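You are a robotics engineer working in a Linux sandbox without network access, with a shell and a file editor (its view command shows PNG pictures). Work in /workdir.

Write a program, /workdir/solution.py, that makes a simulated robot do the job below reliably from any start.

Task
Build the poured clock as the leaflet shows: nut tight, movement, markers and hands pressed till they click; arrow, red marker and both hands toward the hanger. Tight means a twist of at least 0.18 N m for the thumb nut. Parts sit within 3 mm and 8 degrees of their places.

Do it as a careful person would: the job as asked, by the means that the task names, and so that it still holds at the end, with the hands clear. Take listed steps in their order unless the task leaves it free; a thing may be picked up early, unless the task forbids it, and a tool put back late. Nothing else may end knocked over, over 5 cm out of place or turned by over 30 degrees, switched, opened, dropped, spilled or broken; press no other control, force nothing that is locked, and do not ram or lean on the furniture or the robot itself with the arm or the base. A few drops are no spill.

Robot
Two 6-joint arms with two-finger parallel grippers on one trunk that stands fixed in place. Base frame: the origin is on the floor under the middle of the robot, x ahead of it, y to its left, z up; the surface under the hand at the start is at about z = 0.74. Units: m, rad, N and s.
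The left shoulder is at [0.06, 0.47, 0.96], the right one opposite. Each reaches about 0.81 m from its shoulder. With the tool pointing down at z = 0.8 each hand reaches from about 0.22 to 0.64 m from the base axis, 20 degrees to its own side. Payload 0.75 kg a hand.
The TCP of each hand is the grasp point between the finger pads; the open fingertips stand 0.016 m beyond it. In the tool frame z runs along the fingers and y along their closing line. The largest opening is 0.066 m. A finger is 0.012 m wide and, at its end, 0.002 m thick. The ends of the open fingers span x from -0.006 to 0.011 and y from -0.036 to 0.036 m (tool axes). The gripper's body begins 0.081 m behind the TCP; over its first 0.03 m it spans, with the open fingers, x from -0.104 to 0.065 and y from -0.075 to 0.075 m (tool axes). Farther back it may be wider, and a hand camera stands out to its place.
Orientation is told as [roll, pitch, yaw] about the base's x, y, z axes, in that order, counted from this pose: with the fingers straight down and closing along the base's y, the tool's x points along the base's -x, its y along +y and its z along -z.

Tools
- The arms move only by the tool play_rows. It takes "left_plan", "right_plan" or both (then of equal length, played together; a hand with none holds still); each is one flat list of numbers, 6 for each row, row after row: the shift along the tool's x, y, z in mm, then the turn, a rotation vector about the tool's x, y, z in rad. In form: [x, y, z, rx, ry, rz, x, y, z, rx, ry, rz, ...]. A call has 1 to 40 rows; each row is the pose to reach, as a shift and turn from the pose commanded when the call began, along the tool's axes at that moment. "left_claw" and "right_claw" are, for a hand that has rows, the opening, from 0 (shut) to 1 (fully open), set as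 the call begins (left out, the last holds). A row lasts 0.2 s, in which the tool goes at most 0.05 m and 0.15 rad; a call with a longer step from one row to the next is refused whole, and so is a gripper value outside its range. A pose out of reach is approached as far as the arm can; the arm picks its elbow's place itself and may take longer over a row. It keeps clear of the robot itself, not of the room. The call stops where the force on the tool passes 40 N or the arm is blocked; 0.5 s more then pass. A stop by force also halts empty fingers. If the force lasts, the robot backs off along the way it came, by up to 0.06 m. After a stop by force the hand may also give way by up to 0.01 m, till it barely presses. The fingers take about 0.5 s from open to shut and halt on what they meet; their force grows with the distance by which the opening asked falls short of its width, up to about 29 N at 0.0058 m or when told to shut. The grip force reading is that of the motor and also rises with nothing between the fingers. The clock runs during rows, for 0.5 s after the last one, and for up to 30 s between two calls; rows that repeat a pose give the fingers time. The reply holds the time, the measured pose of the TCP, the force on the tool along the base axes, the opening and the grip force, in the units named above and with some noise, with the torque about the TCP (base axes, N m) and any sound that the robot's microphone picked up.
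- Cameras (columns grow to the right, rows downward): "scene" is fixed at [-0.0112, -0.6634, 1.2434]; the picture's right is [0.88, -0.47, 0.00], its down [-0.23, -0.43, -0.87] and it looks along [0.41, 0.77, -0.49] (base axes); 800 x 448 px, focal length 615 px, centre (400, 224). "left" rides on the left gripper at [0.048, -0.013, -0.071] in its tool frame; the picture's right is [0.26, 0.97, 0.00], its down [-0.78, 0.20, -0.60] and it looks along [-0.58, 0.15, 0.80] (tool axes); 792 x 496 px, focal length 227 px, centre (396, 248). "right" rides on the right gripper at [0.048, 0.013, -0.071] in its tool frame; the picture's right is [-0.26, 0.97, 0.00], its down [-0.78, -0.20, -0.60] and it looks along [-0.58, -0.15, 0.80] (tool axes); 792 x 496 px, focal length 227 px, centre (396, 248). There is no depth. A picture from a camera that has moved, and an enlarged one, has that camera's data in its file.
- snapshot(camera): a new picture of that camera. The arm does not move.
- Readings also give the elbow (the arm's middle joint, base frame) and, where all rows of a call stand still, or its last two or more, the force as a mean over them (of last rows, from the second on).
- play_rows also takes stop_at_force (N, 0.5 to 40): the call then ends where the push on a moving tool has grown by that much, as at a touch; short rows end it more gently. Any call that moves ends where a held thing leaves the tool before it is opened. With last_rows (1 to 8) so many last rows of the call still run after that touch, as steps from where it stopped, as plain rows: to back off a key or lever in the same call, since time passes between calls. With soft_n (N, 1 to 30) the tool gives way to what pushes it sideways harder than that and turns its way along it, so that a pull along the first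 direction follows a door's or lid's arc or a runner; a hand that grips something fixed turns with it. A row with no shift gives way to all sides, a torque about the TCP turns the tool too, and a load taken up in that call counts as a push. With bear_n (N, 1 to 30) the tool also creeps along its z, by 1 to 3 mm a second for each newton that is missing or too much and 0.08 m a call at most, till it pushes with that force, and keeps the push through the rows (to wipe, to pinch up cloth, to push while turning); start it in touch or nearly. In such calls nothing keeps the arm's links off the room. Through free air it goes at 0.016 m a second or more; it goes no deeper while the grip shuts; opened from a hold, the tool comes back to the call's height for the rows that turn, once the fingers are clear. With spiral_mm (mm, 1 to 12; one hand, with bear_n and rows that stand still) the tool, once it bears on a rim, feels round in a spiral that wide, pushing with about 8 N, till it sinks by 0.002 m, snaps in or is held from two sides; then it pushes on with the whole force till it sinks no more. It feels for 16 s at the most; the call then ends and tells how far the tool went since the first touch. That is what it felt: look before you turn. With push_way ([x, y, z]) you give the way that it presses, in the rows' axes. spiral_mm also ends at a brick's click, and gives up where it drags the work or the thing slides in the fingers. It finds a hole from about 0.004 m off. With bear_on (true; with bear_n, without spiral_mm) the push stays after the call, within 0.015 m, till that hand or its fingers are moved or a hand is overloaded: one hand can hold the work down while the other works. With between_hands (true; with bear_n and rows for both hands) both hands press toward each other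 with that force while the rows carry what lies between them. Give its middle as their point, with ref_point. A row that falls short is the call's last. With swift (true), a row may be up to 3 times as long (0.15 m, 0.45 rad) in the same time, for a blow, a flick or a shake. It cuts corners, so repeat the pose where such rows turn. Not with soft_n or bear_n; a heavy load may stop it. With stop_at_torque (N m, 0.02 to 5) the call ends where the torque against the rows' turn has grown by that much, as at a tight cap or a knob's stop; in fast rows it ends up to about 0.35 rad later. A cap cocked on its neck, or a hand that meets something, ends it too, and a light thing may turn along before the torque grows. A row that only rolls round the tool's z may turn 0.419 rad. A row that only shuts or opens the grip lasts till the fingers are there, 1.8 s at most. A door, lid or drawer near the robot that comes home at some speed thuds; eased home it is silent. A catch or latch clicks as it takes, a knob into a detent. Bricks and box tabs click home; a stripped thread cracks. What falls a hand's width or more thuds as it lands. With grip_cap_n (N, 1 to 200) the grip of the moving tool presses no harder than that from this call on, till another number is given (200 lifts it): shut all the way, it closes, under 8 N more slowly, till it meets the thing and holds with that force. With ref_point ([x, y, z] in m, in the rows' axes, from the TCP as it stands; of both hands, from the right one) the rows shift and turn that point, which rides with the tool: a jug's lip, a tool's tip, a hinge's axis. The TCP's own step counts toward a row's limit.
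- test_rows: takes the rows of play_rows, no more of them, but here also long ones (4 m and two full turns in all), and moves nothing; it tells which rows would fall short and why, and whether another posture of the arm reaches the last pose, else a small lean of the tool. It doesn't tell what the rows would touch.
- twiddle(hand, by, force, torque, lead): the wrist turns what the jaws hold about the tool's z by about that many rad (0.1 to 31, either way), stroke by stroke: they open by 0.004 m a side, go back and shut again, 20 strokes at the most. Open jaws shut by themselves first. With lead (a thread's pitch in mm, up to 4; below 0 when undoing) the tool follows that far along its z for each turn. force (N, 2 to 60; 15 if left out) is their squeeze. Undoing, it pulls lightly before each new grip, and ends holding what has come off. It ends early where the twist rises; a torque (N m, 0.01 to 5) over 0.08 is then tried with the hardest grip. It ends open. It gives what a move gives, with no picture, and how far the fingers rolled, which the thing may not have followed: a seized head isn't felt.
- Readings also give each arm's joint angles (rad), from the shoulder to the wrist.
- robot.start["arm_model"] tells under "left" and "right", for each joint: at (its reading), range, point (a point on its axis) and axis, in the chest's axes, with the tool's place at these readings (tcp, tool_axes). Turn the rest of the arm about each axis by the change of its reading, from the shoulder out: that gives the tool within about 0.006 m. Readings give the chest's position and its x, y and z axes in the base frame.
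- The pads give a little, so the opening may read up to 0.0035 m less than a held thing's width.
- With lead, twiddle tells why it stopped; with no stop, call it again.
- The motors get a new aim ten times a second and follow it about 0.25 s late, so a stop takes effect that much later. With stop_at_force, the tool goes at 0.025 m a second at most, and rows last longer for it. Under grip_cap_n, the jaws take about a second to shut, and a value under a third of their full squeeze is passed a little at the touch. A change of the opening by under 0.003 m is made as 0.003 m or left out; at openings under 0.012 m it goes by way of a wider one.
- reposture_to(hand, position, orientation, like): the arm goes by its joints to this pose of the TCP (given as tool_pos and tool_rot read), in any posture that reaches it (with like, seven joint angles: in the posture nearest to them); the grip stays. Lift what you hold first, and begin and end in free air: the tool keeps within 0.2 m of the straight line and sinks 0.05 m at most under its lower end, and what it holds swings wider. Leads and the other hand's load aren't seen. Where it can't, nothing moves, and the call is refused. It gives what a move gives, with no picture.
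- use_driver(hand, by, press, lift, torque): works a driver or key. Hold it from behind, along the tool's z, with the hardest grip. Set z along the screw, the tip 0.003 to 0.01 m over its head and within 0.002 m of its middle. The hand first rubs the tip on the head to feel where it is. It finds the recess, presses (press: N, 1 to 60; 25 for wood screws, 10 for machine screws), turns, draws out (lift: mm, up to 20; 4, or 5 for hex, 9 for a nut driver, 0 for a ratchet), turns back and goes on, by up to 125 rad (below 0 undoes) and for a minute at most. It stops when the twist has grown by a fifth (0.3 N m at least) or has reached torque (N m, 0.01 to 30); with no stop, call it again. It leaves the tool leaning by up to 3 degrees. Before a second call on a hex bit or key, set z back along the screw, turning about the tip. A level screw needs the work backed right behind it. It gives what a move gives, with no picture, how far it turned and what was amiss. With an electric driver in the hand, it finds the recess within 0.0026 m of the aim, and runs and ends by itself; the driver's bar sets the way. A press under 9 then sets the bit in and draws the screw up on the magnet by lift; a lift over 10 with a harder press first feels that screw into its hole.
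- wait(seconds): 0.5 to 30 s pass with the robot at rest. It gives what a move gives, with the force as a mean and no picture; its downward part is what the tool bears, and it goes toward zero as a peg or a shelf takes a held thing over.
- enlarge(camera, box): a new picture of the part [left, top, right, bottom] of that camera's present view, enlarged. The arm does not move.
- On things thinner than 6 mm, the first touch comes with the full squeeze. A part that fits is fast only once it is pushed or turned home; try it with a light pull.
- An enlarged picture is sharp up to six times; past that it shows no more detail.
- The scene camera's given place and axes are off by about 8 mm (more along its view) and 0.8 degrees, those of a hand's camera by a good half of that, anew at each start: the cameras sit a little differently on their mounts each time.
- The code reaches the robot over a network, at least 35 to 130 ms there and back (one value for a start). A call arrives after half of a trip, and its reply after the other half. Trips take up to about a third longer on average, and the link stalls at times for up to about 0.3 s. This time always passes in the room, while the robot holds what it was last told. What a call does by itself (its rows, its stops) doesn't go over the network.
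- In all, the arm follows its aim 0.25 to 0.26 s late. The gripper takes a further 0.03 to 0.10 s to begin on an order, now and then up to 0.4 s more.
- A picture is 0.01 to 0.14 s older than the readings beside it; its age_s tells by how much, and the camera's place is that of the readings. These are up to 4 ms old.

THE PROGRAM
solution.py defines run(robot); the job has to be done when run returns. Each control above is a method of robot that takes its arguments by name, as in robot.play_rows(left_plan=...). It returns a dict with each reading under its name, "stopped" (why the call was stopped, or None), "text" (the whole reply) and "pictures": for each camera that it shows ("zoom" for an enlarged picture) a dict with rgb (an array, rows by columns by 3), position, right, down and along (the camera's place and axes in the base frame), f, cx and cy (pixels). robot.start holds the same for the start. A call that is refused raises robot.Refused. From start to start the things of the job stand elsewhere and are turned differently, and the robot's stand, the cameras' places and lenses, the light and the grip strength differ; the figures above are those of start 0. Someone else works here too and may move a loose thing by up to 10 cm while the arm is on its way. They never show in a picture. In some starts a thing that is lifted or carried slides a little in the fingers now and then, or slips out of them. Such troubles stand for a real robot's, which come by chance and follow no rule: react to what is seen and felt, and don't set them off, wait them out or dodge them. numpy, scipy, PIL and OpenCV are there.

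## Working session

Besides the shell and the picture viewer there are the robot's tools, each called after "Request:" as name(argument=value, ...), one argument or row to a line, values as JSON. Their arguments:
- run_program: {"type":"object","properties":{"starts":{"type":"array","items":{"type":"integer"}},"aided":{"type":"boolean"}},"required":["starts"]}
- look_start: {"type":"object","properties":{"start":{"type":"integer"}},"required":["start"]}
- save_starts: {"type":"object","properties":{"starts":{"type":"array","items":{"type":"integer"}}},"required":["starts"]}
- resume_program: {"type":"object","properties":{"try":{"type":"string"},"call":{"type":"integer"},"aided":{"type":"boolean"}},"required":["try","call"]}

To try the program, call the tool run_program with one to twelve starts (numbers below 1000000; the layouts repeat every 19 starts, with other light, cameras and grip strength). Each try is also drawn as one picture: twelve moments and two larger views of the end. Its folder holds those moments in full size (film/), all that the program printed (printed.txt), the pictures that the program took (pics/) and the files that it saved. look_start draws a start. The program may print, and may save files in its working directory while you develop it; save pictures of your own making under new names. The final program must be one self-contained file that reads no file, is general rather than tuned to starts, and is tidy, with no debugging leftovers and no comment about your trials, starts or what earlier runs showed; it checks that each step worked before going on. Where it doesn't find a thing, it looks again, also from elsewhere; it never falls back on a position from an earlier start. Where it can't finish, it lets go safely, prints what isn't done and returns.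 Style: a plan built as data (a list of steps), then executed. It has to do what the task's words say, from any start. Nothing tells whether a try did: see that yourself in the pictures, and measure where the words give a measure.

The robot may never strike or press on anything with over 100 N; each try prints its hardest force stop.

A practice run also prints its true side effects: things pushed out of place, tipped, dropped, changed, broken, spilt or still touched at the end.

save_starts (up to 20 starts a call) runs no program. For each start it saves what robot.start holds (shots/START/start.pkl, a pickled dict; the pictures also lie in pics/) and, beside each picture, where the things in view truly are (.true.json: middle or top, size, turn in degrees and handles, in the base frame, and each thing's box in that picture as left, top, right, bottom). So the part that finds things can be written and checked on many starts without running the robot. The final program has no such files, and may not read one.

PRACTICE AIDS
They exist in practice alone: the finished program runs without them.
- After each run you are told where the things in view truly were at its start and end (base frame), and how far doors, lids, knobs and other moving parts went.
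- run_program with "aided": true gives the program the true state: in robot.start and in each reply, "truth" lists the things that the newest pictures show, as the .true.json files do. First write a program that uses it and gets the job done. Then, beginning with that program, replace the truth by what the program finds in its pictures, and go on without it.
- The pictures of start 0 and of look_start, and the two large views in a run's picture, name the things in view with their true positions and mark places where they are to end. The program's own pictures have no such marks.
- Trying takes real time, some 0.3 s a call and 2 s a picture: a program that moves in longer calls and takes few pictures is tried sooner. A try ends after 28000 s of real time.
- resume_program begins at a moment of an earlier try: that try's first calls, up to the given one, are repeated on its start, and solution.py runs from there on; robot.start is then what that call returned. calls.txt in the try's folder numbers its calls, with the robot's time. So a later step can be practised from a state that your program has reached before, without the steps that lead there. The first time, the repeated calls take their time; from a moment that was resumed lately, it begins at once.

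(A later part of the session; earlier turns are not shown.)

```bash
cd /workdir && cat src/h_parts.py src/z_plan.py dev/harness.py dev/x.py
```

```text
# ---------------------------------------------------------------- finding and taking the small parts

LEAFLET = 0.62


def survey(cell, spot):
    """Looks down on a spot and notes the loose parts that stand round it."""
    arm = cell.use(cell.right)
    travel(arm, viewing_pose(arm, spot, 0.3, -0.6 * outward(arm, spot)), opening=arm.FULL_OPENING)
    for kind, seen in parts_in(arm.look(spot, 0.14), KINDS, spot, 0.2):
        forget(cell, seen.pose)
        if length((seen.pose - cell.dial)[:2, 3]) > DIAL_RADIUS:
            cell.parts.append((kind, level_at(seen.pose)))


def forget(cell, pose):
    cell.parts = [(kind, other) for kind, other in cell.parts if length((other - pose)[:2, 3]) > 14 * MM]


def is_real(cell, kind, pose):
    """Tells a part near the leaflet from a printed one by a look from another side."""
    if pose[0, 3] < LEAFLET - 0.06:
        return True
    arm = cell.use(cell.right)
    travel(arm, viewing_pose(arm, pose[:3, 3], 0.25, 0.0, 50 * DEG))
    return kind.fit(arm.look(pose[:3, 3], 0.05), pose, 5 * MM) is not None


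def find_part(cell, kind):
    """The pose of a loose part of that kind; if none is known, one spot after another is searched."""
    for _ in range(len(cell.spots) + 1):
        known = [pose for other, pose in cell.parts if other is kind]
        for pose in sorted(known, key=lambda pose: length((pose - cell.dial)[:2, 3])):
            if is_real(cell, kind, pose):
                return pose
            forget(cell, pose)
        cell.spots.append(cell.spots.pop(0))
        survey(cell, cell.spots[-1])
    raise Trouble(f"no {kind.name} is to be found")


def strain(arm, point, angle, pitch):
    """How awkward it is for the arm to work at a point with the fingers so."""
    wrist = point + (0.2 + TIP) * (np.cos(pitch) * UP - np.sin(pitch) * way(angle)) - arm.shoulder
    reach = max(length(wrist), length(wrist + 0.08 * UP))
    overhang = 0.104 * np.cos(pitch) - 0.097 * np.sin(pitch)
    if reach > 0.588 or abs(wrap(angle)) > 110 * DEG or overhang > max(LEAFLET - point[0], 0.065):
        return np.inf
    return max(reach - 0.555, 0) / 0.02 + (wrap(angle - bearing(wrist)) / 1.5) ** 2 * (0.3 + 2 * np.sin(pitch))


class Hold:
    """The easiest way for an arm to take a part from one pose to another with its fingers at a given pitch."""

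    def __init__(self, arm, pitch, kind, start, end, view):
        def at_start(angle):
            return strain(arm, start[:3, 3], angle, pitch)

        def at_end(angle):
            blind = 0.0 if view is None else max(abs(wrap(angle - view)) - 75 * DEG, 0) / (35 * DEG)
            return strain(arm, end[:3, 3], angle, pitch) + blind ** 2

        self.arm, self.pitch, self.kind = arm, pitch, kind
        angles = np.arange(-110, 111, 10) * DEG
        if kind.pointed:
            swing = wrap(heading(end) - heading(start))
            self.first = min(angles, key=lambda a: at_start(a) + at_end(a + swing) + np.sin(a - heading(start)) ** 2)
            self.last = self.first + swing
        else:
            self.last = min(angles, key=at_end)
            self.first = min(angles, key=lambda a: at_start(a) + 0.3 * abs(a - self.last))
        self.twist = self.first - heading(start) if kind.pointed else 0.0
        self.cost = at_start(self.first) + at_end(self.last) + (pitch / (22 * DEG)) ** 2

    def turned(self, pose, angle):
        """A round part counts as pointing the way the fingers do."""
        return pose if self.kind.pointed else pose @ frame(turn_z(angle - heading(pose)))

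    def at(self, place):
        return self.turned(place, self.last)

    def grasp(self, pose):
        return hand_pose(pose[:3, 3] + (self.kind.grip + 3 * MM * np.sin(self.pitch)) * UP, heading(pose) + self.twist, self.pitch)


def plan_hold(arms, kind, start, end, view=None):
    """The easiest hold of all; view is the way in which the camera had best look at the end."""
    holds = [Hold(arm, pitch, kind, start, end, view) for arm in arms for pitch in np.arange(0, 37, 4) * DEG]
    return min(holds, key=lambda hold: hold.cost)


def pick(cell, hold, guess):
    arm, kind = cell.use(hold.arm), hold.kind

    def locate(guess):
        view = arm.look(guess[:3, 3], 0.04)
        seen = kind.fit(view, guess, 4 * MM) or next((seen for _, seen in parts_in(view, [kind], guess[:3, 3], 0.03)), None)
        if not seen:
            raise Trouble(f"the {kind.name} is no longer where it was")
        return hold.turned(level_at(seen.pose), hold.first)

    forget(cell, guess)
    opening = 2 * kind.radius + 14 * MM
    pose = approach(arm, hold.turned(guess, hold.first), hold.grasp, 0.022, opening, locate, CARRY)
    cell.parts.append((kind, pose))
    take(arm, hold.grasp(pose), 2 * kind.radius, squeeze=kind.squeeze)
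    forget(cell, pose)
    cell.load = Load(arm, kind.name, kind.shape, kind.height, pose)
    cell.load.taken[1, 3] = 0


def fetch(cell, kind, place, hover, view=None):
    """Brings a part over a place on the dial; if neither arm reaches both ends, it changes hands on the dial's face."""
    start, end = find_part(cell, kind), cell.dial @ frame(place=place)
    hold = plan_hold(cell.arms, kind, start, end, view)
    if hold.cost > 6:
        stop = shifted(cell.dial, -0.042 * way(outward(cell.right, cell.dial[:3, 3])))
        first, second = plan_hold([cell.right], kind, start, stop), plan_hold(cell.arms, kind, stop, end, view)
        if first.cost + second.cost + 2 < hold.cost:
            pick(cell, first, start)
            cell.put_down(first.at(stop))
            hold, start = second, stop
    if hold.cost == np.inf:
        forget(cell, start)
        raise Trouble(f"the {kind.name} is out of reach")
    pick(cell, hold, start)
    travel(hold.arm, cell.load.tool_for(raised(hold.at(end), hover)), height=CARRY)

    def look():
        """One picture tells how the part sits in the fingers and where its place is."""
        view = hold.arm.look(apply(hold.arm.tool, [0.015, 0, TIP]), 0.045)
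        cell.load.refit(view)
        see_dial(cell, view)
        return hold.at(cell.dial @ frame(place=place))
    return look


def see_dial(cell, view):
    seen = cell.pattern.find(view, cell.dial, (8, 8, 3, 1, 1, 10)) or cell.pattern.find(view.arm.look(), cell.dial)
    if not seen:
        raise Trouble("the dial is not to be seen")
    cell.dial = seen.pose


# ---------------------------------------------------------------- the spindle's parts and the markers

SPINDLE_TOP = 29.5 * MM


def slip_on(cell, kind, rest):
    """Lets a ring down the spindle till it rests about that high over the dial."""
    look = fetch(cell, kind, np.zeros(3), SPINDLE_TOP + 10 * MM)
    load = cell.load
    for _ in range(5):
        seat = look()
        load.arm.line_up(load.tool_for(raised(seat, SPINDLE_TOP)), load.point, 4 * MM, 1 * MM)
        load.arm.move(load.tool_for(raised(seat, max(rest - 7 * MM, 1 * MM))), pace=0.004, free=False)
        if load.height_over(seat) < rest + 4 * MM:
            return cell.let_go(load.arm, load.width + 14 * MM)
        load.arm.move(raised(load.arm.tool, SPINDLE_TOP + 6 * MM - load.height_over(seat)), pace=0.01)
    raise Trouble(f"the {kind.name} does not go down the spindle")


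def look_at_nut(cell, arm, height):
    """Where the nut is on the spindle, given about how high it stands over the dial."""
    view = arm.look(cell.dial[:3, 3], 0.055)
    see_dial(cell, view)
    fits = [fit_placed(view, NUT.shape, raised(cell.dial, height + lift), [0.8, 0.8, 3, 1, 1, 1], 2 * MM) for lift in (0, 3 * MM, -3 * MM)]
    seen = max(fits, key=lambda fit: fit.quality)
    if seen.quality < 0.5:
        raise Trouble("the nut is not on the spindle")
    return seen.pose[:3, 3]


def tighten_nut(cell):
    """Screws the nut down in long strokes of the wrist, pressing on it so that the case holds still."""
    arm, wound = cell.use(cell.left), 2.75

    def over(nut, height=2.5 * MM):
        pose = frame(turn_z(outward(arm, nut)) @ TOOL_DOWN, nut + (height + TIP) * UP)
        joints = arm.posture(pose)
        if joints is None:
            raise Trouble("the nut is out of reach")
        return pose @ frame(turn_z(joints[5] - wound))

    travel(arm, over(cell.dial[:3, 3], 0.04), opening=0.042)
    nut = look_at_nut(cell, arm, 9 * MM)
    arm.move(over(nut, 3.5 * MM), pace=0.012, opening=0.036)
    friction = []
    for _ in range(14):
        height = nut[2] - cell.dial[2, 3]
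        near_seat = height < 5.6 * MM
        arm.settle(over(nut), TIPS, 1.3 * MM, 1.3 * MM)
        arm.grip(0, grip_cap_n=FULL_GRIP)
        if not 21 * MM < arm.opening < 27 * MM:
            raise Trouble("the fingers missed the nut")
        arm.push(TIPS, 14)
        if not arm.roll(2 * wound, 0.25 if near_seat else 0.41, stop_at_torque=0.15):
            friction += [] if near_seat else [arm.twist]
        elif near_seat and arm.joints[5] > -1.9 and nip_up(arm, np.median(friction or [0.15])):
            arm.push(TIPS, 0)
            return cell.let_go(arm, 0.036)
        arm.push(TIPS, 0, opening=0.036)
        arm.roll(arm.joints[5] - wound)
        nut = look_at_nut(cell, arm, max(height - 1 * MM, 4 * MM))
    raise Trouble("the nut does not get tight")


def nip_up(arm, friction):
    """Turns the seated nut in small steps till the twist, less the wrist's friction, is well over what is asked."""
    arm.push(TIPS, 15)
    twists, narrowest = [0.0], arm.opening
    for _ in range(9):
        arm.roll(0.1)
        twists.append(arm.twist - friction)
        narrowest = min(narrowest, arm.opening)
        slipping = arm.opening > narrowest + 0.7 * MM and max(twists) > 0.25
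        if np.mean(twists[-2:]) > 0.29 or slipping:
            return True
    return np.mean(twists[-4:]) > 0.22


def press_marker(cell, kind, hour):
    pin = PINS[hour % 12]
    press_home(cell, fetch(cell, kind, pin, 13 * MM, heading(cell.dial) + bearing(pin)), 6 * MM)


def press_hand(cell, kind, seat, mouth):
    press_home(cell, fetch(cell, kind, seat * UP, SPINDLE_TOP + 8 * MM - seat), mouth)


# ---------------------------------------------------------------- the plan

PLAN = [
    ("find the cameras on the hands", find_cameras),
    ("study the dial", study_dial),
    ("set the case ready", place_case),
    ("press the movement into the case", insert_movement),
    ("lay the dial on the case", mount_dial),
    ("bring the arms into line", align_arms),
    ("slip on the washer", slip_on, WASHER, 0.0),
    ("slip on the thumb nut", slip_on, NUT, 11.5 * MM),
    ("tighten the thumb nut", tighten_nut),
    ("press on the red marker", press_marker, RED_MARKER, 12),
    *[(f"press on the brass marker at {hour}", press_marker, BRASS_MARKER, hour) for hour in (9, 6, 3)],
    *[(f"press on the white marker at {hour}", press_marker, WHITE_MARKER, hour) for hour in (10, 8, 11, 7, 1, 5, 2, 4)],
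    ("press on the hour hand", press_hand, HOUR_HAND, 14.5 * MM, 9 * MM),
    ("press on the minute hand", press_hand, MINUTE_HAND, 23.6 * MM, 6 * MM),
]
TRIES = 4


def carry_out(cell, name, action, *arguments):
    for _ in range(TRIES):
        try:
            action(cell, *arguments)
            return True
        except Trouble as trouble:
            print(f"{name}: {trouble}")
        try:
            cell.recover()
        except Trouble as trouble:
            print(f"{name}: {trouble}")
    return False


def run(robot):
    cell = Cell(robot)
    for number, step in enumerate(PLAN):
        if not carry_out(cell, *step):
            print("Not done:", "; ".join(name for name, *_ in PLAN[number:]))
            break
    else:
        print("The clock is built.")
    for arm in cell.arms:
        carry_out(cell, "take the hands away", Cell.park, arm)

# ======================= development harness =======================
import pickle, time, os, traceback, types, glob
np.set_printoptions(precision=4, suppress=True, linewidth=170)
CALLS = [0]
LOG = []
LAST = {}
_link = Cell.link
def _dev_link(self, name, **a):
    r = _link(self, name, **a); CALLS[0] += 1
    if 'left_force' in r or 'right_force' in r: LAST['reply'] = r
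    if 'clock' in r: LAST['clock'] = r['clock']
    if 'truth' in r and r['truth']: LAST['truth'] = r['truth']
    LAST['cell'] = self
    if r.get('heard') or r.get('stopped'): say('   !!', name, r.get('heard'), r.get('stopped'))
    LOG.append((CALLS[0], name, a, {k: v for k, v in r.items() if k != 'pictures'}))
    return r
Cell.link = _dev_link
def say(*a): print('[%d %.0fs]' % (CALLS[0], LAST.get('clock', 0)), *a, flush=True)
def mm(v): return np.round(np.asarray(v) / MM, 1)
def pg(a, b):
    d = gap(a, b); return '%s mm %s deg' % (mm(d[:3]), np.round(d[3:] / DEG, 1))
def pp(p): return '%s h%.1f t%.1f' % (mm(p[:3, 3]), heading(p) / DEG, tilt(p) / DEG)
def truth(name): return [(t['centre'], t['yaw'], t['tilt'], t['foot_top_z'], t['size']) for t in LAST.get('truth', []) if name in t['name']]
class _P(pickle.Pickler):
    def persistent_id(s, o):
        if o is s.robot: return 'robot'
        if isinstance(o, types.MethodType): return 'link'
        if isinstance(o, cv2.SIFT): return 'sift'
        if isinstance(o, type) and globals().get(o.__name__) is o and o.__module__ == Cell.__module__: return 'g:' + o.__name__
        if isinstance(o, Kind): return 'k:' + o.name
class _U(pickle.Unpickler):
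    def persistent_load(s, i):
        if i == 'robot': return s.robot
        if i == 'link': return None
        if i == 'sift': return cv2.SIFT_create(1500)
        if i[:2] == 'k:': return next(k for k in KINDS if k.name == i[2:])
        return globals()[i[2:]]
def checkpoint(cell, name):
    with open('ck_%04d.pkl' % CALLS[0], 'wb') as f:
        p = _P(f); p.robot = cell.robot; p.dump((cell, CALLS[0], name))
def restore(robot, run, call, now=None):
    with open(glob.glob('/workdir/runs/%s*/ck_%04d.pkl' % (run, call))[0], 'rb') as f:
        u = _U(f); u.robot = robot; cell, CALLS[0], name = u.load()
    for arm in cell.arms:
        arm.link = cell.link
        if arm.side + '_tool_pos' in robot.start: arm.take_reading(robot.start)
    if now: CALLS[0] = now
    if now:
        for arm in cell.arms: arm.command = None
    LAST['name'] = name
    return cell
def brief(r, side='left'):
    keep = [l for l in r['text'].split('\n') if not l.startswith(('left_', 'right_', 'chest', 'clock', 'left joints', 'right joints', 'truth'))]
    return 'F%s T%s w%.1f g%.0f %s' % (r[side + '_force'], r[side + '_ft_torque'], r[side + '_width'] / MM, r[side + '_gripper_force'], ' | '.join(keep)[:400])
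def overlay(view, items, name=None):
    im = view.rgb.copy()
    for shape, local in items:
        P, N, _ = marks_of(view, shape, local)
        for u in view.pixels(apply(local, P)): cv2.circle(im, (int(u[0] * 8), int(u[1] * 8)), 7, (255, 0, 255), -1, cv2.LINE_AA, 3)
    cv2.imwrite('ov_%04d%s.jpg' % (CALLS[0], name or ''), im[..., ::-1])
_real_run = run
def run(robot):
    t = time.time()
    try: experiment(robot)
    except Exception: print(traceback.format_exc())
    pickle.dump(LOG, open('log.pkl', 'wb')); pickle.dump(FOLLOW, open('follow.pkl', 'wb')); say('end; real %.0f s' % (time.time() - t))
FOLLOW = []
_follow = Arm.follow
def _dev_follow(self, path, opening=None, free=True, pause=0):
    if self.command is None: self.anchor()
    q0, w0 = self.joints.copy(), self.wander.copy()
    r = _follow(self, path, opening, free, pause)
    c = self.chain.solve(self.command, self.joints)[0]
    FOLLOW.append(dict(call=CALLS[0], side=self.side, free=free, q0=q0, path=np.array(path), q=self.joints.copy(), c=c, sag=self.sag(self.joints), lever=self.rates_at(self.joints, [0, 0, -0.2])[2], w0=w0, pause=pause))
    return r
Arm.follow = _dev_follow

def after(owner, name):
    def deco(f):
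        orig = globals()[name] if owner is None else getattr(owner, name)
        def g(*a, **k):
            r = orig(*a, **k); f(r, *a, **k); return r
        if owner is None: globals()[name] = g
        else: setattr(owner, name, g)
    return deco
def near_truth(pose, key=''):
    T = [t for t in LAST.get('truth', []) if key in t['name']]
    if not T: return ''
    t = min(T, key=lambda t: length(np.array(t['centre'][:2]) - pose[:2, 3]))
    return '| true %s %s h%.0f t%.0f z%s' % (t['name'], t['centre'][:2], wrap((t['yaw'] + 90) * DEG) / DEG, t['tilt'], t['foot_top_z'])
def F(arm):
    r = LAST['reply']; return 'F%s w%.1f' % (r[arm.side + '_force'], arm.opening / MM)
def rel(what, arm):
    load = LAST['cell'].load; seat = LAST.get('seat')
    if load and seat is not None: say('      %-8s' % what, mm(load.pose[:3, 3] - seat[:3, 3]), 'tilt %.1f h%.1f' % (tilt(load.pose) / DEG, wrap(heading(load.pose) - heading(seat)) / DEG), F(arm))
_feel = feel_in
def feel_in(load, seat, mouth):
    LAST['seat'] = seat; return _feel(load, seat, mouth)
after(Arm, 'line_up')(lambda r, arm, *a: rel('lined', arm))
after(Arm, 'lower')(lambda r, arm, g, p, b: rel('lower %.0f' % (b / MM), arm))
after(Arm, 'push')(lambda r, arm, p, *f, **k: rel('push %.0f' % max(f), arm))
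_refit = Load.refit
def _dev_refit(self, view):
    before = self.held
    try: s = _refit(self, view)
    except Trouble: overlay(view, [(self.shape, inverse(self.arm.mount) @ self.held)], 'bad'); raise
    say('    refit', pg(before, self.held), 'q%.2f n%d' % (s.quality, s.count)); overlay(view, [(self.shape, s.local)]); return s
Load.refit = _dev_refit
_find = Pattern.find
def _dev_find(self, view, guess, *a):
    s = _find(self, view, guess, *a); say('    dial', s and '%s | %s n%d' % (pp(s.pose), pg(guess, s.pose), s.count)); return s
Pattern.find = _dev_find
after(None, 'approach')(lambda r, arm, guess, *a: say('   located', pp(r), 'moved', mm(r[:3, 3] - guess[:3, 3]), near_truth(r)))
_take = take
def take(arm, grasp, *a, **k):
    try: _take(arm, grasp, *a, **k)
    finally: say('   take', pg(grasp, arm.tool), F(arm))
after(None, 'plan_hold')(lambda h, *a: say('   hold', h.arm.side, 'pitch %.0f first %.0f last %.0f cost %.1f' % (h.pitch / DEG, h.first / DEG, h.last / DEG, h.cost)))
after(None, 'survey')(lambda r, cell, spot: say('   survey', spot, [(k.name[:8], tuple(int(v) for v in mm(p[:3, 3]))) for k, p in cell.parts]))
after(None, 'look_at_nut')(lambda r, cell, *a: say('   nut', mm(r - cell.dial[:3, 3]), 'twist', cell.left.twist))
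after(None, 'nip_up')(lambda r, arm, f: say('   nip', r, 'friction', f, 'twists', [l[3]['left_ft_torque'][2] for l in LOG[-10:] if 'left_ft_torque' in l[3]]))
after(None, 'free_lane')(lambda r, cell: say('   lane', r))
after(None, 'find_mount')(lambda r, v, n: say('   mount', pg(n, r[0]), 'q%.2f' % r[1]))
after(None, 'calibrate')(lambda r, cell, arm, *a: say('   errors', arm.side, np.round(arm.errors[:9] * 1e3, 1)))
after(None, 'fit_case')(lambda s, v, p: say('   fit_case', s and '%s q%.2f n%d' % (pp(s.pose), s.quality, s.count), s and near_truth(s.pose, 'case')))
after(None, 'fit_movement')(lambda s, v, p: say('   fit_movement', s and '%s q%.2f n%d' % (pp(s.pose), s.quality, s.count), s and near_truth(s.pose, 'movem')))
after(None, 'fit_dial')(lambda s, v, p: say('   fit_dial', s and '%s q%.2f n%d' % (pp(s.pose), s.quality, s.count), s and near_truth(s.pose, 'dial')))
after(Cell, 'recover')(lambda r, cell: say('   recovered'))
_carry = carry_out
STOP = [None]
class _Stop(Exception): pass
def carry_out(cell, name, *a):
    names = [s[0] for s in PLAN]
    if name in names:
        k = names.index(name)
        if CALLS[0]: checkpoint(cell, k)
        if STOP[0] is not None and k >= STOP[0]: raise _Stop
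        say('==== STEP', k, name); LAST['seat'] = None
    return _carry(cell, name, *a)
def go_on(cell, first, stop=None):
    STOP[0] = stop
    try:
        for step in PLAN[first:]:
            if not carry_out(cell, *step): say('FAILED'); break
        for arm in cell.arms: cell.park(arm)
    except _Stop: pass
def resume(robot, run, call, stop=None):
    cell = restore(robot, run, call); go_on(cell, LAST['name'], stop)
def full(robot, stop=None):
    STOP[0] = stop
    try: _real_run(robot)
    except _Stop: pass

_press_home = press_home
DIAG = [True]
def press_home(cell, look, mouth):
    LAST['look'] = look
    try: _press_home(cell, look, mouth)
    finally: LAST['look'] = None
_let_go = Cell.let_go
def _dev_let_go(self, arm, *a):
    if DIAG[0] and LAST.get('look') and self.load:
        try: LAST['seat'] = LAST['look'](); rel('SEATED', arm); say('      in tool axes', mm(arm.tool[:3, :3].T @ (self.load.pose - LAST['seat'])[:3, 3]), self.load.name)
        except Trouble as t: say('diag', t)
    _let_go(self, arm, *a)
Cell.let_go = _dev_let_go
def experiment(robot): full(robot)
```

```bash
cd /workdir && ls runs/029_start1 runs/029_start1/pics runs/029_start8 | head -100; cut -c1-220 runs/029_start8/printed.txt | head -90
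```

```text
runs/029_start1:
calls.txt
film
film.png
follow.pkl
log.pkl
pics
printed.txt
solution.py

runs/029_start1/pics:
000_left.json
000_left.png
000_right.json
000_right.png
000_scene.json
000_scene.png
006_left.json
006_left.png
008_left.json
008_left.png
010_zoom.json
010_zoom.png
013_left.json
013_left.png
015_zoom.json
015_zoom.png
017_left.json
017_left.png
020_left.json
020_left.png
022_left.json
022_left.png
024_left.json
024_left.png
027_zoom.json
027_zoom.png
029_left.json
029_left.png
031_left.json
031_left.png
034_left.json
034_left.png
036_zoom.json
036_zoom.png
038_left.json
038_left.png
041_zoom.json
041_zoom.png
043_left.json
043_left.png
046_left.json
046_left.png
048_left.json
048_left.png
050_left.json
050_left.png
053_zoom.json
053_zoom.png
055_left.json
055_left.png

runs/029_start8:
calls.txt
ck_0015.pkl
ck_0050.pkl
film
film.png
follow.pkl
log.pkl
ov_0068.jpg
ov_0076.jpg
ov_0084.jpg
ov_0092.jpg
ov_0099.jpg
ov_0108.jpg
ov_0116.jpg
ov_0125.jpg
ov_0134.jpg
ov_0142.jpg
ov_0150.jpg
ov_0157.jpg
ov_0189.jpg
ov_0196.jpg
ov_0204.jpg
ov_0211.jpg
ov_0218.jpg
ov_0226.jpg
ov_0235.jpg
ov_0244.jpg
ov_0252.jpg
ov_0261.jpg
ov_0268.jpg
ov_0277.jpg
ov_0308.jpg
ov_0316.jpg
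ov_0324.jpg
ov_0332.jpg
ov_0340.jpg
ov_0348.jpg
[0 0s] ==== STEP 0 find the cameras on the hands
[0 0s]    mount [-1.2  1.5 -0.4] mm [-0.1  0.  -0.2] deg q0.93
[0 0s]    mount [ 0.8  3.  -4.1] mm [-0.2  0.   0.4] deg q1.00
[0 0s] ==== STEP 1 study the dial
[7 8s]    fit_dial [448.1 479.9 794.3] h-3.0 t2.7 q0.78 n410 | true poured dial [0.442, 0.489] h-9 t0 z[0.784, 0.801]
[9 10s]     dial [438.7 494.1 794.8] h-3.3 t0.3 | [ 0.5 -3.3  0.3] mm [-0.1  0.3 -0. ] deg n361
[11 14s]     dial [438.4 496.4 794.8] h-7.9 t0.4 | [-1.1  0.3  0.3] mm [-0.4  0.1  0. ] deg n317
[13 21s]     dial [438.3 496.3 794.4] h-8.4 t0.1 | [-0.  -0.6 -0.1] mm [-0.1 -0.   0. ] deg n335
[15 25s]     dial [438.9 496.1 794.4] h-8.7 t0.1 | [ 0.7 -0.6 -0.1] mm [0.1 0.  0. ] deg n427
[15 25s]    errors left [ -0.    0.   -1.  -46.   17.6 -84.7  -0.    0.   -0.3]
[15 25s] ==== STEP 2 set the case ready
[19 30s]    fit_case [452.3 196.9 741. ] h57.4 t0.5 q0.98 n329 | true clock case [0.464, 0.209] h57 t0 z[0.74, 0.766]
[21 32s]    lane (np.float64(0.064890827579001), np.float64(0.3918908275790013))
[23 35s]    fit_case [454.3 200.7 740.6] h57.5 t0.1 q0.95 n259 | true clock case [0.468, 0.216] h57 t0 z[0.74, 0.766]
[23 35s]    located [454.3 200.7 740. ] h57.5 t0.0 moved [2.  3.9 0. ] | true clock case [0.468, 0.216] h57 t0 z[0.74, 0.766]
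[32 43s]    take [ 3.  -4.8  3.7] mm [-0.4  0.2 -0.1] deg F[-2.7, 0.0, 19.6] w20.8
set the case ready: the fingers missed what they were to take
[34 46s]    recovered
[38 49s]    fit_case [495.8 269.  740.2] h54.5 t0.4 q0.99 n332 | true clock case [0.509, 0.28] h54 t0 z[0.74, 0.766]
[40 51s]    lane (np.float64(0.26602110795197975), np.float64(0.26902110795197975))
[42 53s]    fit_case [495.  268.5 740.4] h54.5 t0.1 q0.94 n252 | true clock case [0.509, 0.28] h54 t0 z[0.74, 0.766]
[42 53s]    located [495.  268.5 740. ] h54.5 t0.0 moved [-0.8 -0.5  0. ] | true clock case [0.509, 0.28] h54 t0 z[0.74, 0.766]
[45 57s]    take [-0.7  0.2  0.1] mm [-0.1  0.3 -0.2] deg F[-0.1, 0.4, 3.9] w9.0
[50 64s]    fit_case [332.9 267.4 740. ] h26.4 t0.2 q0.98 n326 | true clock case [0.354, 0.271] h26 t0 z[0.74, 0.766]
[50 64s] ==== STEP 3 press the movement into the case
[54 69s]    fit_movement None None
[56 71s]    fit_movement [218.6 579.4 741. ] h-25.0 t0.4 q0.86 n171 | true clock movement [0.219, 0.577] h-26 t0 z[0.744, 0.797]
[58 74s]    fit_movement [219.  579.  741.7] h-24.9 t0.4 q0.68 n129 | true clock movement [0.219, 0.577] h-26 t0 z[0.744, 0.797]
[58 74s]    located [219. 579. 744.] h-24.9 t0.0 moved [ 0.4 -0.5  0. ] | true clock movement [0.219, 0.577] h-26 t0 z[0.744, 0.797]
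[66 82s]    take [0.5 1.  1. ] mm [-0.4  0.8 -0.3] deg F[-3.0, -1.1, 2.6] w55.0
[68 85s]     refit [1.1 1.  1.3] mm [0.3 0.6 0.1] deg q0.74 n127
[72 88s]       lined    [ 1.8 -1.1 10. ] tilt 1.3 h0.2 F[-2.4, 1.5, -2.1] w55.0
[73 89s]       lower 4  [-0.4  0.7  7. ] tilt 1.3 h0.2 F[-2.9, 1.3, 2.6] w55.0
[74 90s]       push 8   [-1.5  1.3  7.2] tilt 1.5 h0.3 F[0.8, -0.3, 0.3] w55.0
[75 91s]       lower -4 [-0.   0.2 17.9] tilt 1.3 h0.2 F[-1.5, 0.4, -4.7] w55.0
[76 91s]     refit [0.  0.2 0.3] mm [-0.2  0.3 -0.1] deg q0.84 n138
[80 95s]       lined    [ 1.9 -1.3 10.5] tilt 1.5 h0.0 F[-1.1, 1.3, -1.4] w55.0
[81 96s]       lower 4  [-0.5  1.   6.7] tilt 1.8 h0.1 F[-3.5, 1.9, 3.3] w55.0
[82 97s]       push 8   [-0.8  2.   6.5] tilt 1.9 h0.3 F[0.8, -0.4, -0.5] w55.0
[83 98s]       lower -4 [ 0.7  1.6 18.6] tilt 1.3 h0.2 F[-1.6, 0.0, -4.7] w55.0
[84 98s]     refit [-0. -0.  0.] mm [-0. -0.  0.] deg q0.84 n139
[88 101s]       lined    [ 2.8 -1.4 11. ] tilt 1.5 h-0.1 F[-1.2, 0.0, -2.0] w55.0
[89 102s]       lower 4  [0.5 0.5 7.2] tilt 1.8 h-0.1 F[-3.5, 2.5, 2.6] w55.0
[90 103s]       push 8   [-1.4  1.8  7.6] tilt 2.3 h-0.1 F[2.9, -2.9, -0.9] w55.0
[91 104s]       lower -4 [ 0.9  1.  19. ] tilt 1.7 h-0.2 F[-0.5, 1.5, -5.4] w55.0
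[92 104s]     refit [ 0. -0. -0.] mm [ 0. -0.  0.] deg q0.85 n141
[95 107s]       lined    [ 2.2 -1.1 10.9] tilt 0.6 h0.0 F[-1.6, 2.0, 2.9] w55.0
[96 108s]       lower 4  [-0.7  1.   6. ] tilt 0.7 h0.0 F[-3.6, 2.1, 6.1] w55.0
[97 109s]       push 8   [-1.  1.  6.] tilt 0.8 h0.0 F[0.4, -1.8, 0.8] w55.0
[98 110s]       lower -4 [ 1.8 -0.5 17.6] tilt 0.3 h-0.2 F[1.5, -2.2, -4.5] w55.0
[99 110s]     refit [0. 0. 0.] mm [-0.1 -0.  -0. ] deg q0.86 n142
[104 114s]       lined    [ 2.2 -2.5 10.7] tilt 1.0 h0.1 F[0.1, -2.3, -4.2] w55.0
[105 115s]       lower 4  [-1.2  0.8  6.5] tilt 1.7 h-0.0 F[-4.2, 2.6, 3.2] w55.0
[106 116s]       push 8   [-1.5  1.4  6.6] tilt 1.7 h-0.2 F[0.3, -0.8, 1.0] w55.0
[107 117s]       lower -4 [ 1.1  0.8 18.1] tilt 1.1 h-0.2 F[-1.4, 0.6, -5.1] w55.0
[108 117s]     refit [ 0. -0. -0.] mm [0.1 0.1 0. ] deg q0.87 n143
[113 122s]       lined    [1.4 1.1 7.1] tilt 0.3 h0.4 F[5.4, -2.5, -6.0] w55.0
[114 123s]       lower 4  [1.4 2.5 6.4] tilt 0.3 h0.4 F[-2.7, 3.6, 1.5] w55.0
[115 124s]       lower -4 [ 3.7  1.3 18. ] tilt 0.5 h0.4 F[-0.3, -0.3, -5.4] w55.0
[116 124s]     refit [ 0. -0. -0.] mm [ 0.   0.2 -0. ] deg q0.83 n137
[121 128s]       lined    [ 2.  -1.6 10.1] tilt 1.0 h0.1 F[-0.5, -0.2, -3.7] w55.0
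[122 129s]       lower 4  [-0.6  0.7  6.2] tilt 1.2 h0.1 F[-2.7, 1.9, 2.1] w55.0
[123 130s]       push 8   [-0.9  1.   6.2] tilt 1.3 h0.1 F[-0.2, -0.3, -0.6] w55.0
[124 131s]       lower -4 [ 2.4 -0.2 18.1] tilt 0.9 h-0.1 F[-1.1, 1.0, -5.4] w55.0
[125 131s]     refit [-0.1  0.  -0. ] mm [-0.1 -0.3 -0. ] deg q0.85 n141
[130 135s]       lined    [ 3.6 -2.9  9.5] tilt 0.8 h0.3 F[-0.1, -0.4, -3.1] w55.0
[131 136s]       lower 4  [ 1.2 -1.   7. ] tilt 1.3 h0.5 F[-5.2, 2.5, 2.6] w55.0
[132 137s]       push 8   [-2.9  2.5  7.6] tilt 2.5 h0.5 F[-1.9, 0.5, -0.1] w55.0
[133 138s]       lower -4 [-0.3  1.5 18.4] tilt 1.8 h0.5 F[0.4, 0.5, -5.3] w55.0
[134 138s]     refit [ 0. -0. -0.] mm [0.1 0.  0.1] deg q0.85 n140
[138 142s]       lined    [ 3.3 -1.3 11.3] tilt 1.0 h-0.2 F[2.3, -0.8, -5.0] w55.0
[139 143s]       lower 4  [0.  1.4 6.6] tilt 0.2 h-0.4 F[-3.3, 0.7, 2.3] w55.0
[140 144s]       push 8   [-1.3  2.2  6.5] tilt 0.6 h0.1 F[-0.1, 0.9, 0.6] w55.0
[141 145s]       lower -4 [ 1.   1.4 17.9] tilt 0.2 h-0.1 F[-0.4, 0.4, -5.8] w55.0
[142 145s]     refit [ 0. -0.  0.] mm [-0. -0.  0.] deg q0.85 n141
[146 148s]       lined    [ 2.4 -1.8 11.1] tilt 0.4 h0.1 F[-1.6, 1.8, -2.1] w55.0
[147 149s]       lower 4  [-0.5  0.   6.8] tilt 1.1 h0.0 F[-3.5, 2.0, 3.9] w55.0
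[148 150s]       push 8   [-1.2  0.5  6.9] tilt 1.4 h-0.1 F[-1.4, -0.1, -1.3] w55.0
[149 151s]       lower -4 [ 2.1 -1.2 19. ] tilt 0.6 h-0.3 F[0.7, -2.5, -4.5] w55.0
[150 151s]     refit [-0.   0.1  0. ] mm [-0.1  0.  -0.1] deg q0.87 n144
[153 154s]       lined    [ 1.7 -1.2 10. ] tilt 1.2 h-0.0 F[-5.0, 3.6, 2.3] w55.0
[154 155s]       lower 4  [ 0.9 -0.7  7.2] tilt 1.6 h0.1 F[-1.2, 1.0, 7.9] w55.0
[155 156s]       push 8   [-0.6  0.5  7.3] tilt 2.2 h0.1 F[1.2, -1.1, 1.1] w55.0
[156 157s]       lower -4 [ 1.  -0.7 16.4] tilt 2.0 h0.1 F[-1.2, 0.0, -6.0] w55.0
[157 157s]     refit [ 0. -0. -0.] mm [ 0.1 -0.   0. ] deg q0.85 n140
[162 161s]       lined    [ 1.9 -1.3 10.2] tilt 0.4 h0.2 F[-3.1, 3.2, 2.3] w55.0
[163 162s]       lower 4  [-0.8  0.1  6. ] tilt 0.9 h0.2 F[-3.4, 3.1, 4.1] w55.0
[164 163s]       push 8   [-1.1  0.9  6.1] tilt 1.0 h0.3 F[-1.1, 1.6, 3.7] w55.0
[165 164s]       lower -4 [ 0.6 -0.2 15.9] tilt 0.7 h0.4 F[-0.5, 0.8, -5.6] w55.0
press the movement into the case: the movement does not find its seat
```

```bash
cd /workdir && cat dev/viz.py dev/band.py mont.py; cut -c1-220 runs/029_start1/printed.txt | head -30
```

```text
import sys,json,pickle,glob
from PIL import Image, ImageDraw
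for _f in sorted(glob.glob('/workdir/src/*.py')): exec(compile(open(_f).read(),_f,'exec'))
np.set_printoptions(precision=4,suppress=True,linewidth=170)
class FakeRobot:
    def __init__(s,n): s.start=pickle.load(open(f'/workdir/shots/{n}/start.pkl','rb'))
def load(f):
    f=f.replace('.png','').replace('.json','')
    j=json.load(open(f+'.json')); p={k:(np.array(v) if isinstance(v,list) else v) for k,v in j.items()}
    p['rgb']=np.array(Image.open(f+'.png').convert('RGB')); return p
def fview(arm,f,opening=0.0661):
    p=load(f); t=picture_pose(p)@inverse(arm.nominal_mount); e=arm.errors; arm.errors=np.zeros(15); q=arm.posture(t); arm.errors=e
    arm.joints=q if q is not None else arm.chain.solve(t,arm.joints)[0]; arm.opening=opening; return View(p,arm)
def draw(view,items=(),mask=False,sc=1):
    im=view.rgb.copy()
    if mask:
        g=np.mgrid[0:view.size[0]:3,0:view.size[1]:3].reshape(2,-1).T; h=~view.shows(view.rays(g)*0.3)
        im[g[h,1],g[h,0]]=(255,0,0)
    im=cv2.resize(im,None,fx=sc,fy=sc,interpolation=cv2.INTER_CUBIC)
    for shape,local,*col in items:
        P,N,_=marks_of(view,shape,local)
        for u in (view.pixels(apply(local,P))+.5)*sc-.5: cv2.circle(im,(int(u[0]*8),int(u[1]*8)),8,col[0] if col else (255,0,255),-1,cv2.LINE_AA,3)
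    return im
def sheet(ims,cols=2,sc=1,out='/workdir/pics/m.png',labels=None):
    ims=[Image.fromarray(i) for i in ims]; w=int(max(i.width for i in ims)*sc); h=int(max(i.height for i in ims)*sc)
    W=Image.new('RGB',(cols*w,((len(ims)+cols-1)//cols)*h))
    for k,i in enumerate(ims):
        i=i.resize((int(i.width*sc),int(i.height*sc)),Image.LANCZOS)
        if labels: ImageDraw.Draw(i).text((3,3),str(labels[k]),fill=(255,0,255))
        W.paste(i,((k%cols)*w,(k//cols)*h))
    W.save(out)
import pickle,sys,glob,numpy as np
np.set_printoptions(precision=1,suppress=True,linewidth=170)
rows={}
for f in sys.argv[1:]:
  for r in pickle.load(open(f+'/follow.pkl','rb')):
    P=np.vstack([r['q0'],r['path']])
    for j in range(6):
        d=np.diff(P[:,j]); k=len(d); run=0; s=0
        while k>0:
            k-=1
            if abs(d[k])<1e-5: continue
            if s==0: s=np.sign(d[k])
            if np.sign(d[k])!=s: break
            run+=abs(d[k])
        if s and r['free'] and run>0.003 and abs(r['q'][j]-r['q0'][j])>0.001:
            rows.setdefault((f[-12:],r['side'],j),[]).append((s,run,r['lever'][j],(r['c'][j]-r['q'][j])*1e3,(r['q'][j]-P[-1,j])*1e3*s,r['pause']))
for key in sorted(rows):
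    A=np.array(rows[key]); s,run,lev,lead,over,pause=A.T
    if len(A)<8: continue
    X=np.c_[np.ones(len(A)),s] if key[2] not in (1,2) else np.c_[lev,s]
    p=np.linalg.lstsq(X,lead,rcond=None)[0]; res=lead-X@p
    out='%s j%d n%d  centre/droop %.1f band %.1f rms %.1f'%(key[:2],key[2]+1,len(A),p[0],p[1],res.std())
    for name,m in (('small',run<0.02),('big',run>=0.02)):
        if m.sum()>3: out+=' | %s n%d band %.1f rms %.1f over %.1f'%(name,m.sum(),p[1]+(res*s)[m].mean(),res[m].std(),over[m].mean())
    if key[2] in (1,2):
        X=np.c_[lev,s,s*np.abs(lev)]; p=np.linalg.lstsq(X,lead,rcond=None)[0]; out+=' | lever fit %s rms %.1f'%(p,(lead-X@p).std())
    print(out)
import sys
from PIL import Image, ImageDraw
# mont.py out cols scale files...
out,cols,sc=sys.argv[1],int(sys.argv[2]),float(sys.argv[3]); fs=sys.argv[4:]
ims=[Image.open(f).convert('RGB') for f in fs]
w=int(max(i.width for i in ims)*sc); h=int(max(i.height for i in ims)*sc)
W=Image.new('RGB',(cols*w,((len(ims)+cols-1)//cols)*h))
for k,(i,f) in enumerate(zip(ims,fs)):
    i=i.resize((int(i.width*sc),int(i.height*sc)),Image.LANCZOS); d=ImageDraw.Draw(i); d.text((3,3),f.split('/')[-1],fill=(255,0,255))
    W.paste(i,((k%cols)*w,(k//cols)*h))
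W.save(out)
[0 0s] ==== STEP 0 find the cameras on the hands
[0 0s]    mount [ 1.1 -1.4  3.4] mm [-0.2  0.1  0. ] deg q0.93
[0 0s]    mount [-8.3 -2.8 12. ] mm [ 0.2 -0.2 -0. ] deg q1.00
[0 0s] ==== STEP 1 study the dial
study the dial: the dial is not to be found
[15 16s]    recovered
study the dial: the dial is not to be found
[25 28s]    recovered
study the dial: the dial is not to be found
[37 42s]    recovered
study the dial: the dial is not to be found
[47 54s]    recovered
Not done: study the dial; set the case ready; press the movement into the case; lay the dial on the case; bring the arms into line; slip on the washer; slip on the thumb nut; tighten the thumb nut; press on the red marke
[48 56s] end; real 89 s
```

```bash
cd /workdir && python3 mont.py pics/m.png 2 0.9 runs/029_start1/pics/000_scene.png runs/029_start1/pics/006_left.png runs/029_start1/pics/008_left.png runs/029_start1/pics/010_zoom.png; python3 dev/band.py runs/029_start8; tail -30 runs/029_start8/printed.txt | cut -c1-400
```

```text
('s/029_start8', 'left') j1 n87  centre/droop 6.6 band 14.3 rms 9.3 | small n32 band 17.4 rms 8.0 over -8.7 | big n55 band 12.5 rms 9.8 over -7.2
('s/029_start8', 'left') j2 n257  centre/droop -84.2 band 81.6 rms 66.2 | small n70 band 74.1 rms 60.1 over -7.8 | big n187 band 84.4 rms 67.6 over -29.5 | lever fit [-155.5  210.2 -473.1] rms 58.9
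('s/029_start8', 'left') j3 n101  centre/droop -111.6 band 6.5 rms 31.8 | small n13 band 6.1 rms 21.9 over -7.8 | big n88 band 6.6 rms 32.6 over -3.6 | lever fit [ -98.    35.5 -128. ] rms 31.4
('s/029_start8', 'left') j4 n246  centre/droop 22.4 band 16.3 rms 22.2 | small n151 band 14.6 rms 21.4 over -4.6 | big n95 band 18.8 rms 21.7 over -10.9
('s/029_start8', 'left') j5 n292  centre/droop -98.9 band 29.8 rms 63.5 | small n86 band 21.3 rms 51.4 over -9.0 | big n206 band 33.4 rms 67.5 over -33.1
('s/029_start8', 'left') j6 n239  centre/droop -12.8 band 11.9 rms 14.0 | small n124 band 10.9 rms 14.0 over -2.3 | big n115 band 12.9 rms 14.0 over -8.9
[474 446s]       lower 4  [-1.2  2.7  7.7] tilt 1.0 h0.0 F[-3.2, 1.0, 1.2] w55.0
[475 447s]       lower -4 [ 3.5  1.8 29.5] tilt 0.7 h-0.1 F[-1.4, -0.6, -5.5] w55.0
[476 447s]     refit [-0.   0.  -0.1] mm [-0.  -0.1 -0. ] deg q0.80 n133
[481 452s]       lined    [ 4.2 -1.2 12.3] tilt 0.8 h0.4 F[-2.7, 0.5, 2.9] w55.0
[482 453s]       lower 4  [1.1 2.1 7. ] tilt 1.2 h0.5 F[-2.0, 0.3, 1.6] w55.0
[483 454s]       lower -4 [ 6.1  3.3 29.1] tilt 1.0 h0.5 F[-0.3, -0.7, -5.3] w55.0
[484 454s]     refit [0.  0.  0.1] mm [-0.   0.1 -0. ] deg q0.78 n130
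[489 458s]       lined    [ 3.9 -1.  11.6] tilt 0.5 h0.3 F[-2.4, 2.5, 1.1] w55.0
[490 459s]       lower 4  [-0.1  3.1  7.4] tilt 1.0 h0.5 F[-4.2, 2.3, 1.9] w55.0
[491 460s]       lower -4 [ 4.4  2.6 28.4] tilt 0.6 h0.6 F[-0.8, 0.1, -5.0] w55.0
[492 460s]     refit [ 0. -0. -0.] mm [ 0. -0.  0.] deg q0.78 n129
[497 464s]       lined    [ 2.5 -1.2 11.8] tilt 1.2 h-0.1 F[-5.0, 3.1, 1.6] w55.0
[498 465s]       lower 4  [-2.5  3.   7.5] tilt 2.4 h-0.1 F[-4.8, 2.9, 1.3] w55.0
[499 466s]       lower -4 [ 1.8  1.4 28.5] tilt 1.9 h-0.4 F[-1.5, -0.2, -4.9] w55.0
[500 466s]     refit [-0.  -0.  -0.1] mm [-0.  -0.2  0. ] deg q0.80 n133
[505 470s]       lined    [ 1.3  0.5 11.9] tilt 0.7 h-0.0 F[-3.2, 1.9, 0.3] w55.0
[506 472s]       lower 4  [-2.1  4.1 10.5] tilt 1.3 h-0.2 F[-4.1, 2.4, 1.7] w55.0
[507 472s]       lower -4 [-2.6  6.9 19.8] tilt 2.4 h-0.0 F[-0.7, -1.0, -5.8] w55.0
[508 472s]     refit [-0.  -0.  -0.1] mm [-0.1 -0.3  0.1] deg q0.81 n135
[513 477s]       lined    [ 2.8 -1.2 13.3] tilt 1.0 h0.0 F[-2.8, 1.2, 1.3] w55.0
[514 478s]       lower 4  [-3.7  4.2  7.2] tilt 2.2 h0.2 F[-4.9, 2.2, 1.5] w55.0
[515 479s]       lower -4 [ 0.3  3.6 29.6] tilt 1.8 h0.3 F[-1.6, -0.4, -6.1] w55.0
[516 479s]     refit [ 0.  -0.   0.1] mm [ 0.1  0.2 -0.1] deg q0.81 n135
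[521 483s]       lined    [ 3.  -0.4 12. ] tilt 0.5 h0.0 F[-2.2, 1.9, 1.9] w55.0
[522 484s]       lower 4  [-0.7  3.8  7.9] tilt 1.0 h0.1 F[0.1, -1.4, 0.5] w55.0
[523 485s]       lower -4 [ 4.4  4.8 28.7] tilt 1.0 h0.4 F[-0.6, 0.7, -5.4] w55.0
press the movement into the case: the movement does not find its seat
[527 494s]    recovered
Not done: press the movement into the case; lay the dial on the case; bring the arms into line; slip on the washer; slip on the thumb nut; tighten the thumb nut; press on the red marker; press on the brass marker at 9; press on the brass marker at 6; press on the brass marker at 3; press on the white marker at 10; press on the white marker at 8; press on the white marker at 11; press on the white 
[528 496s] end; real 844 s
```

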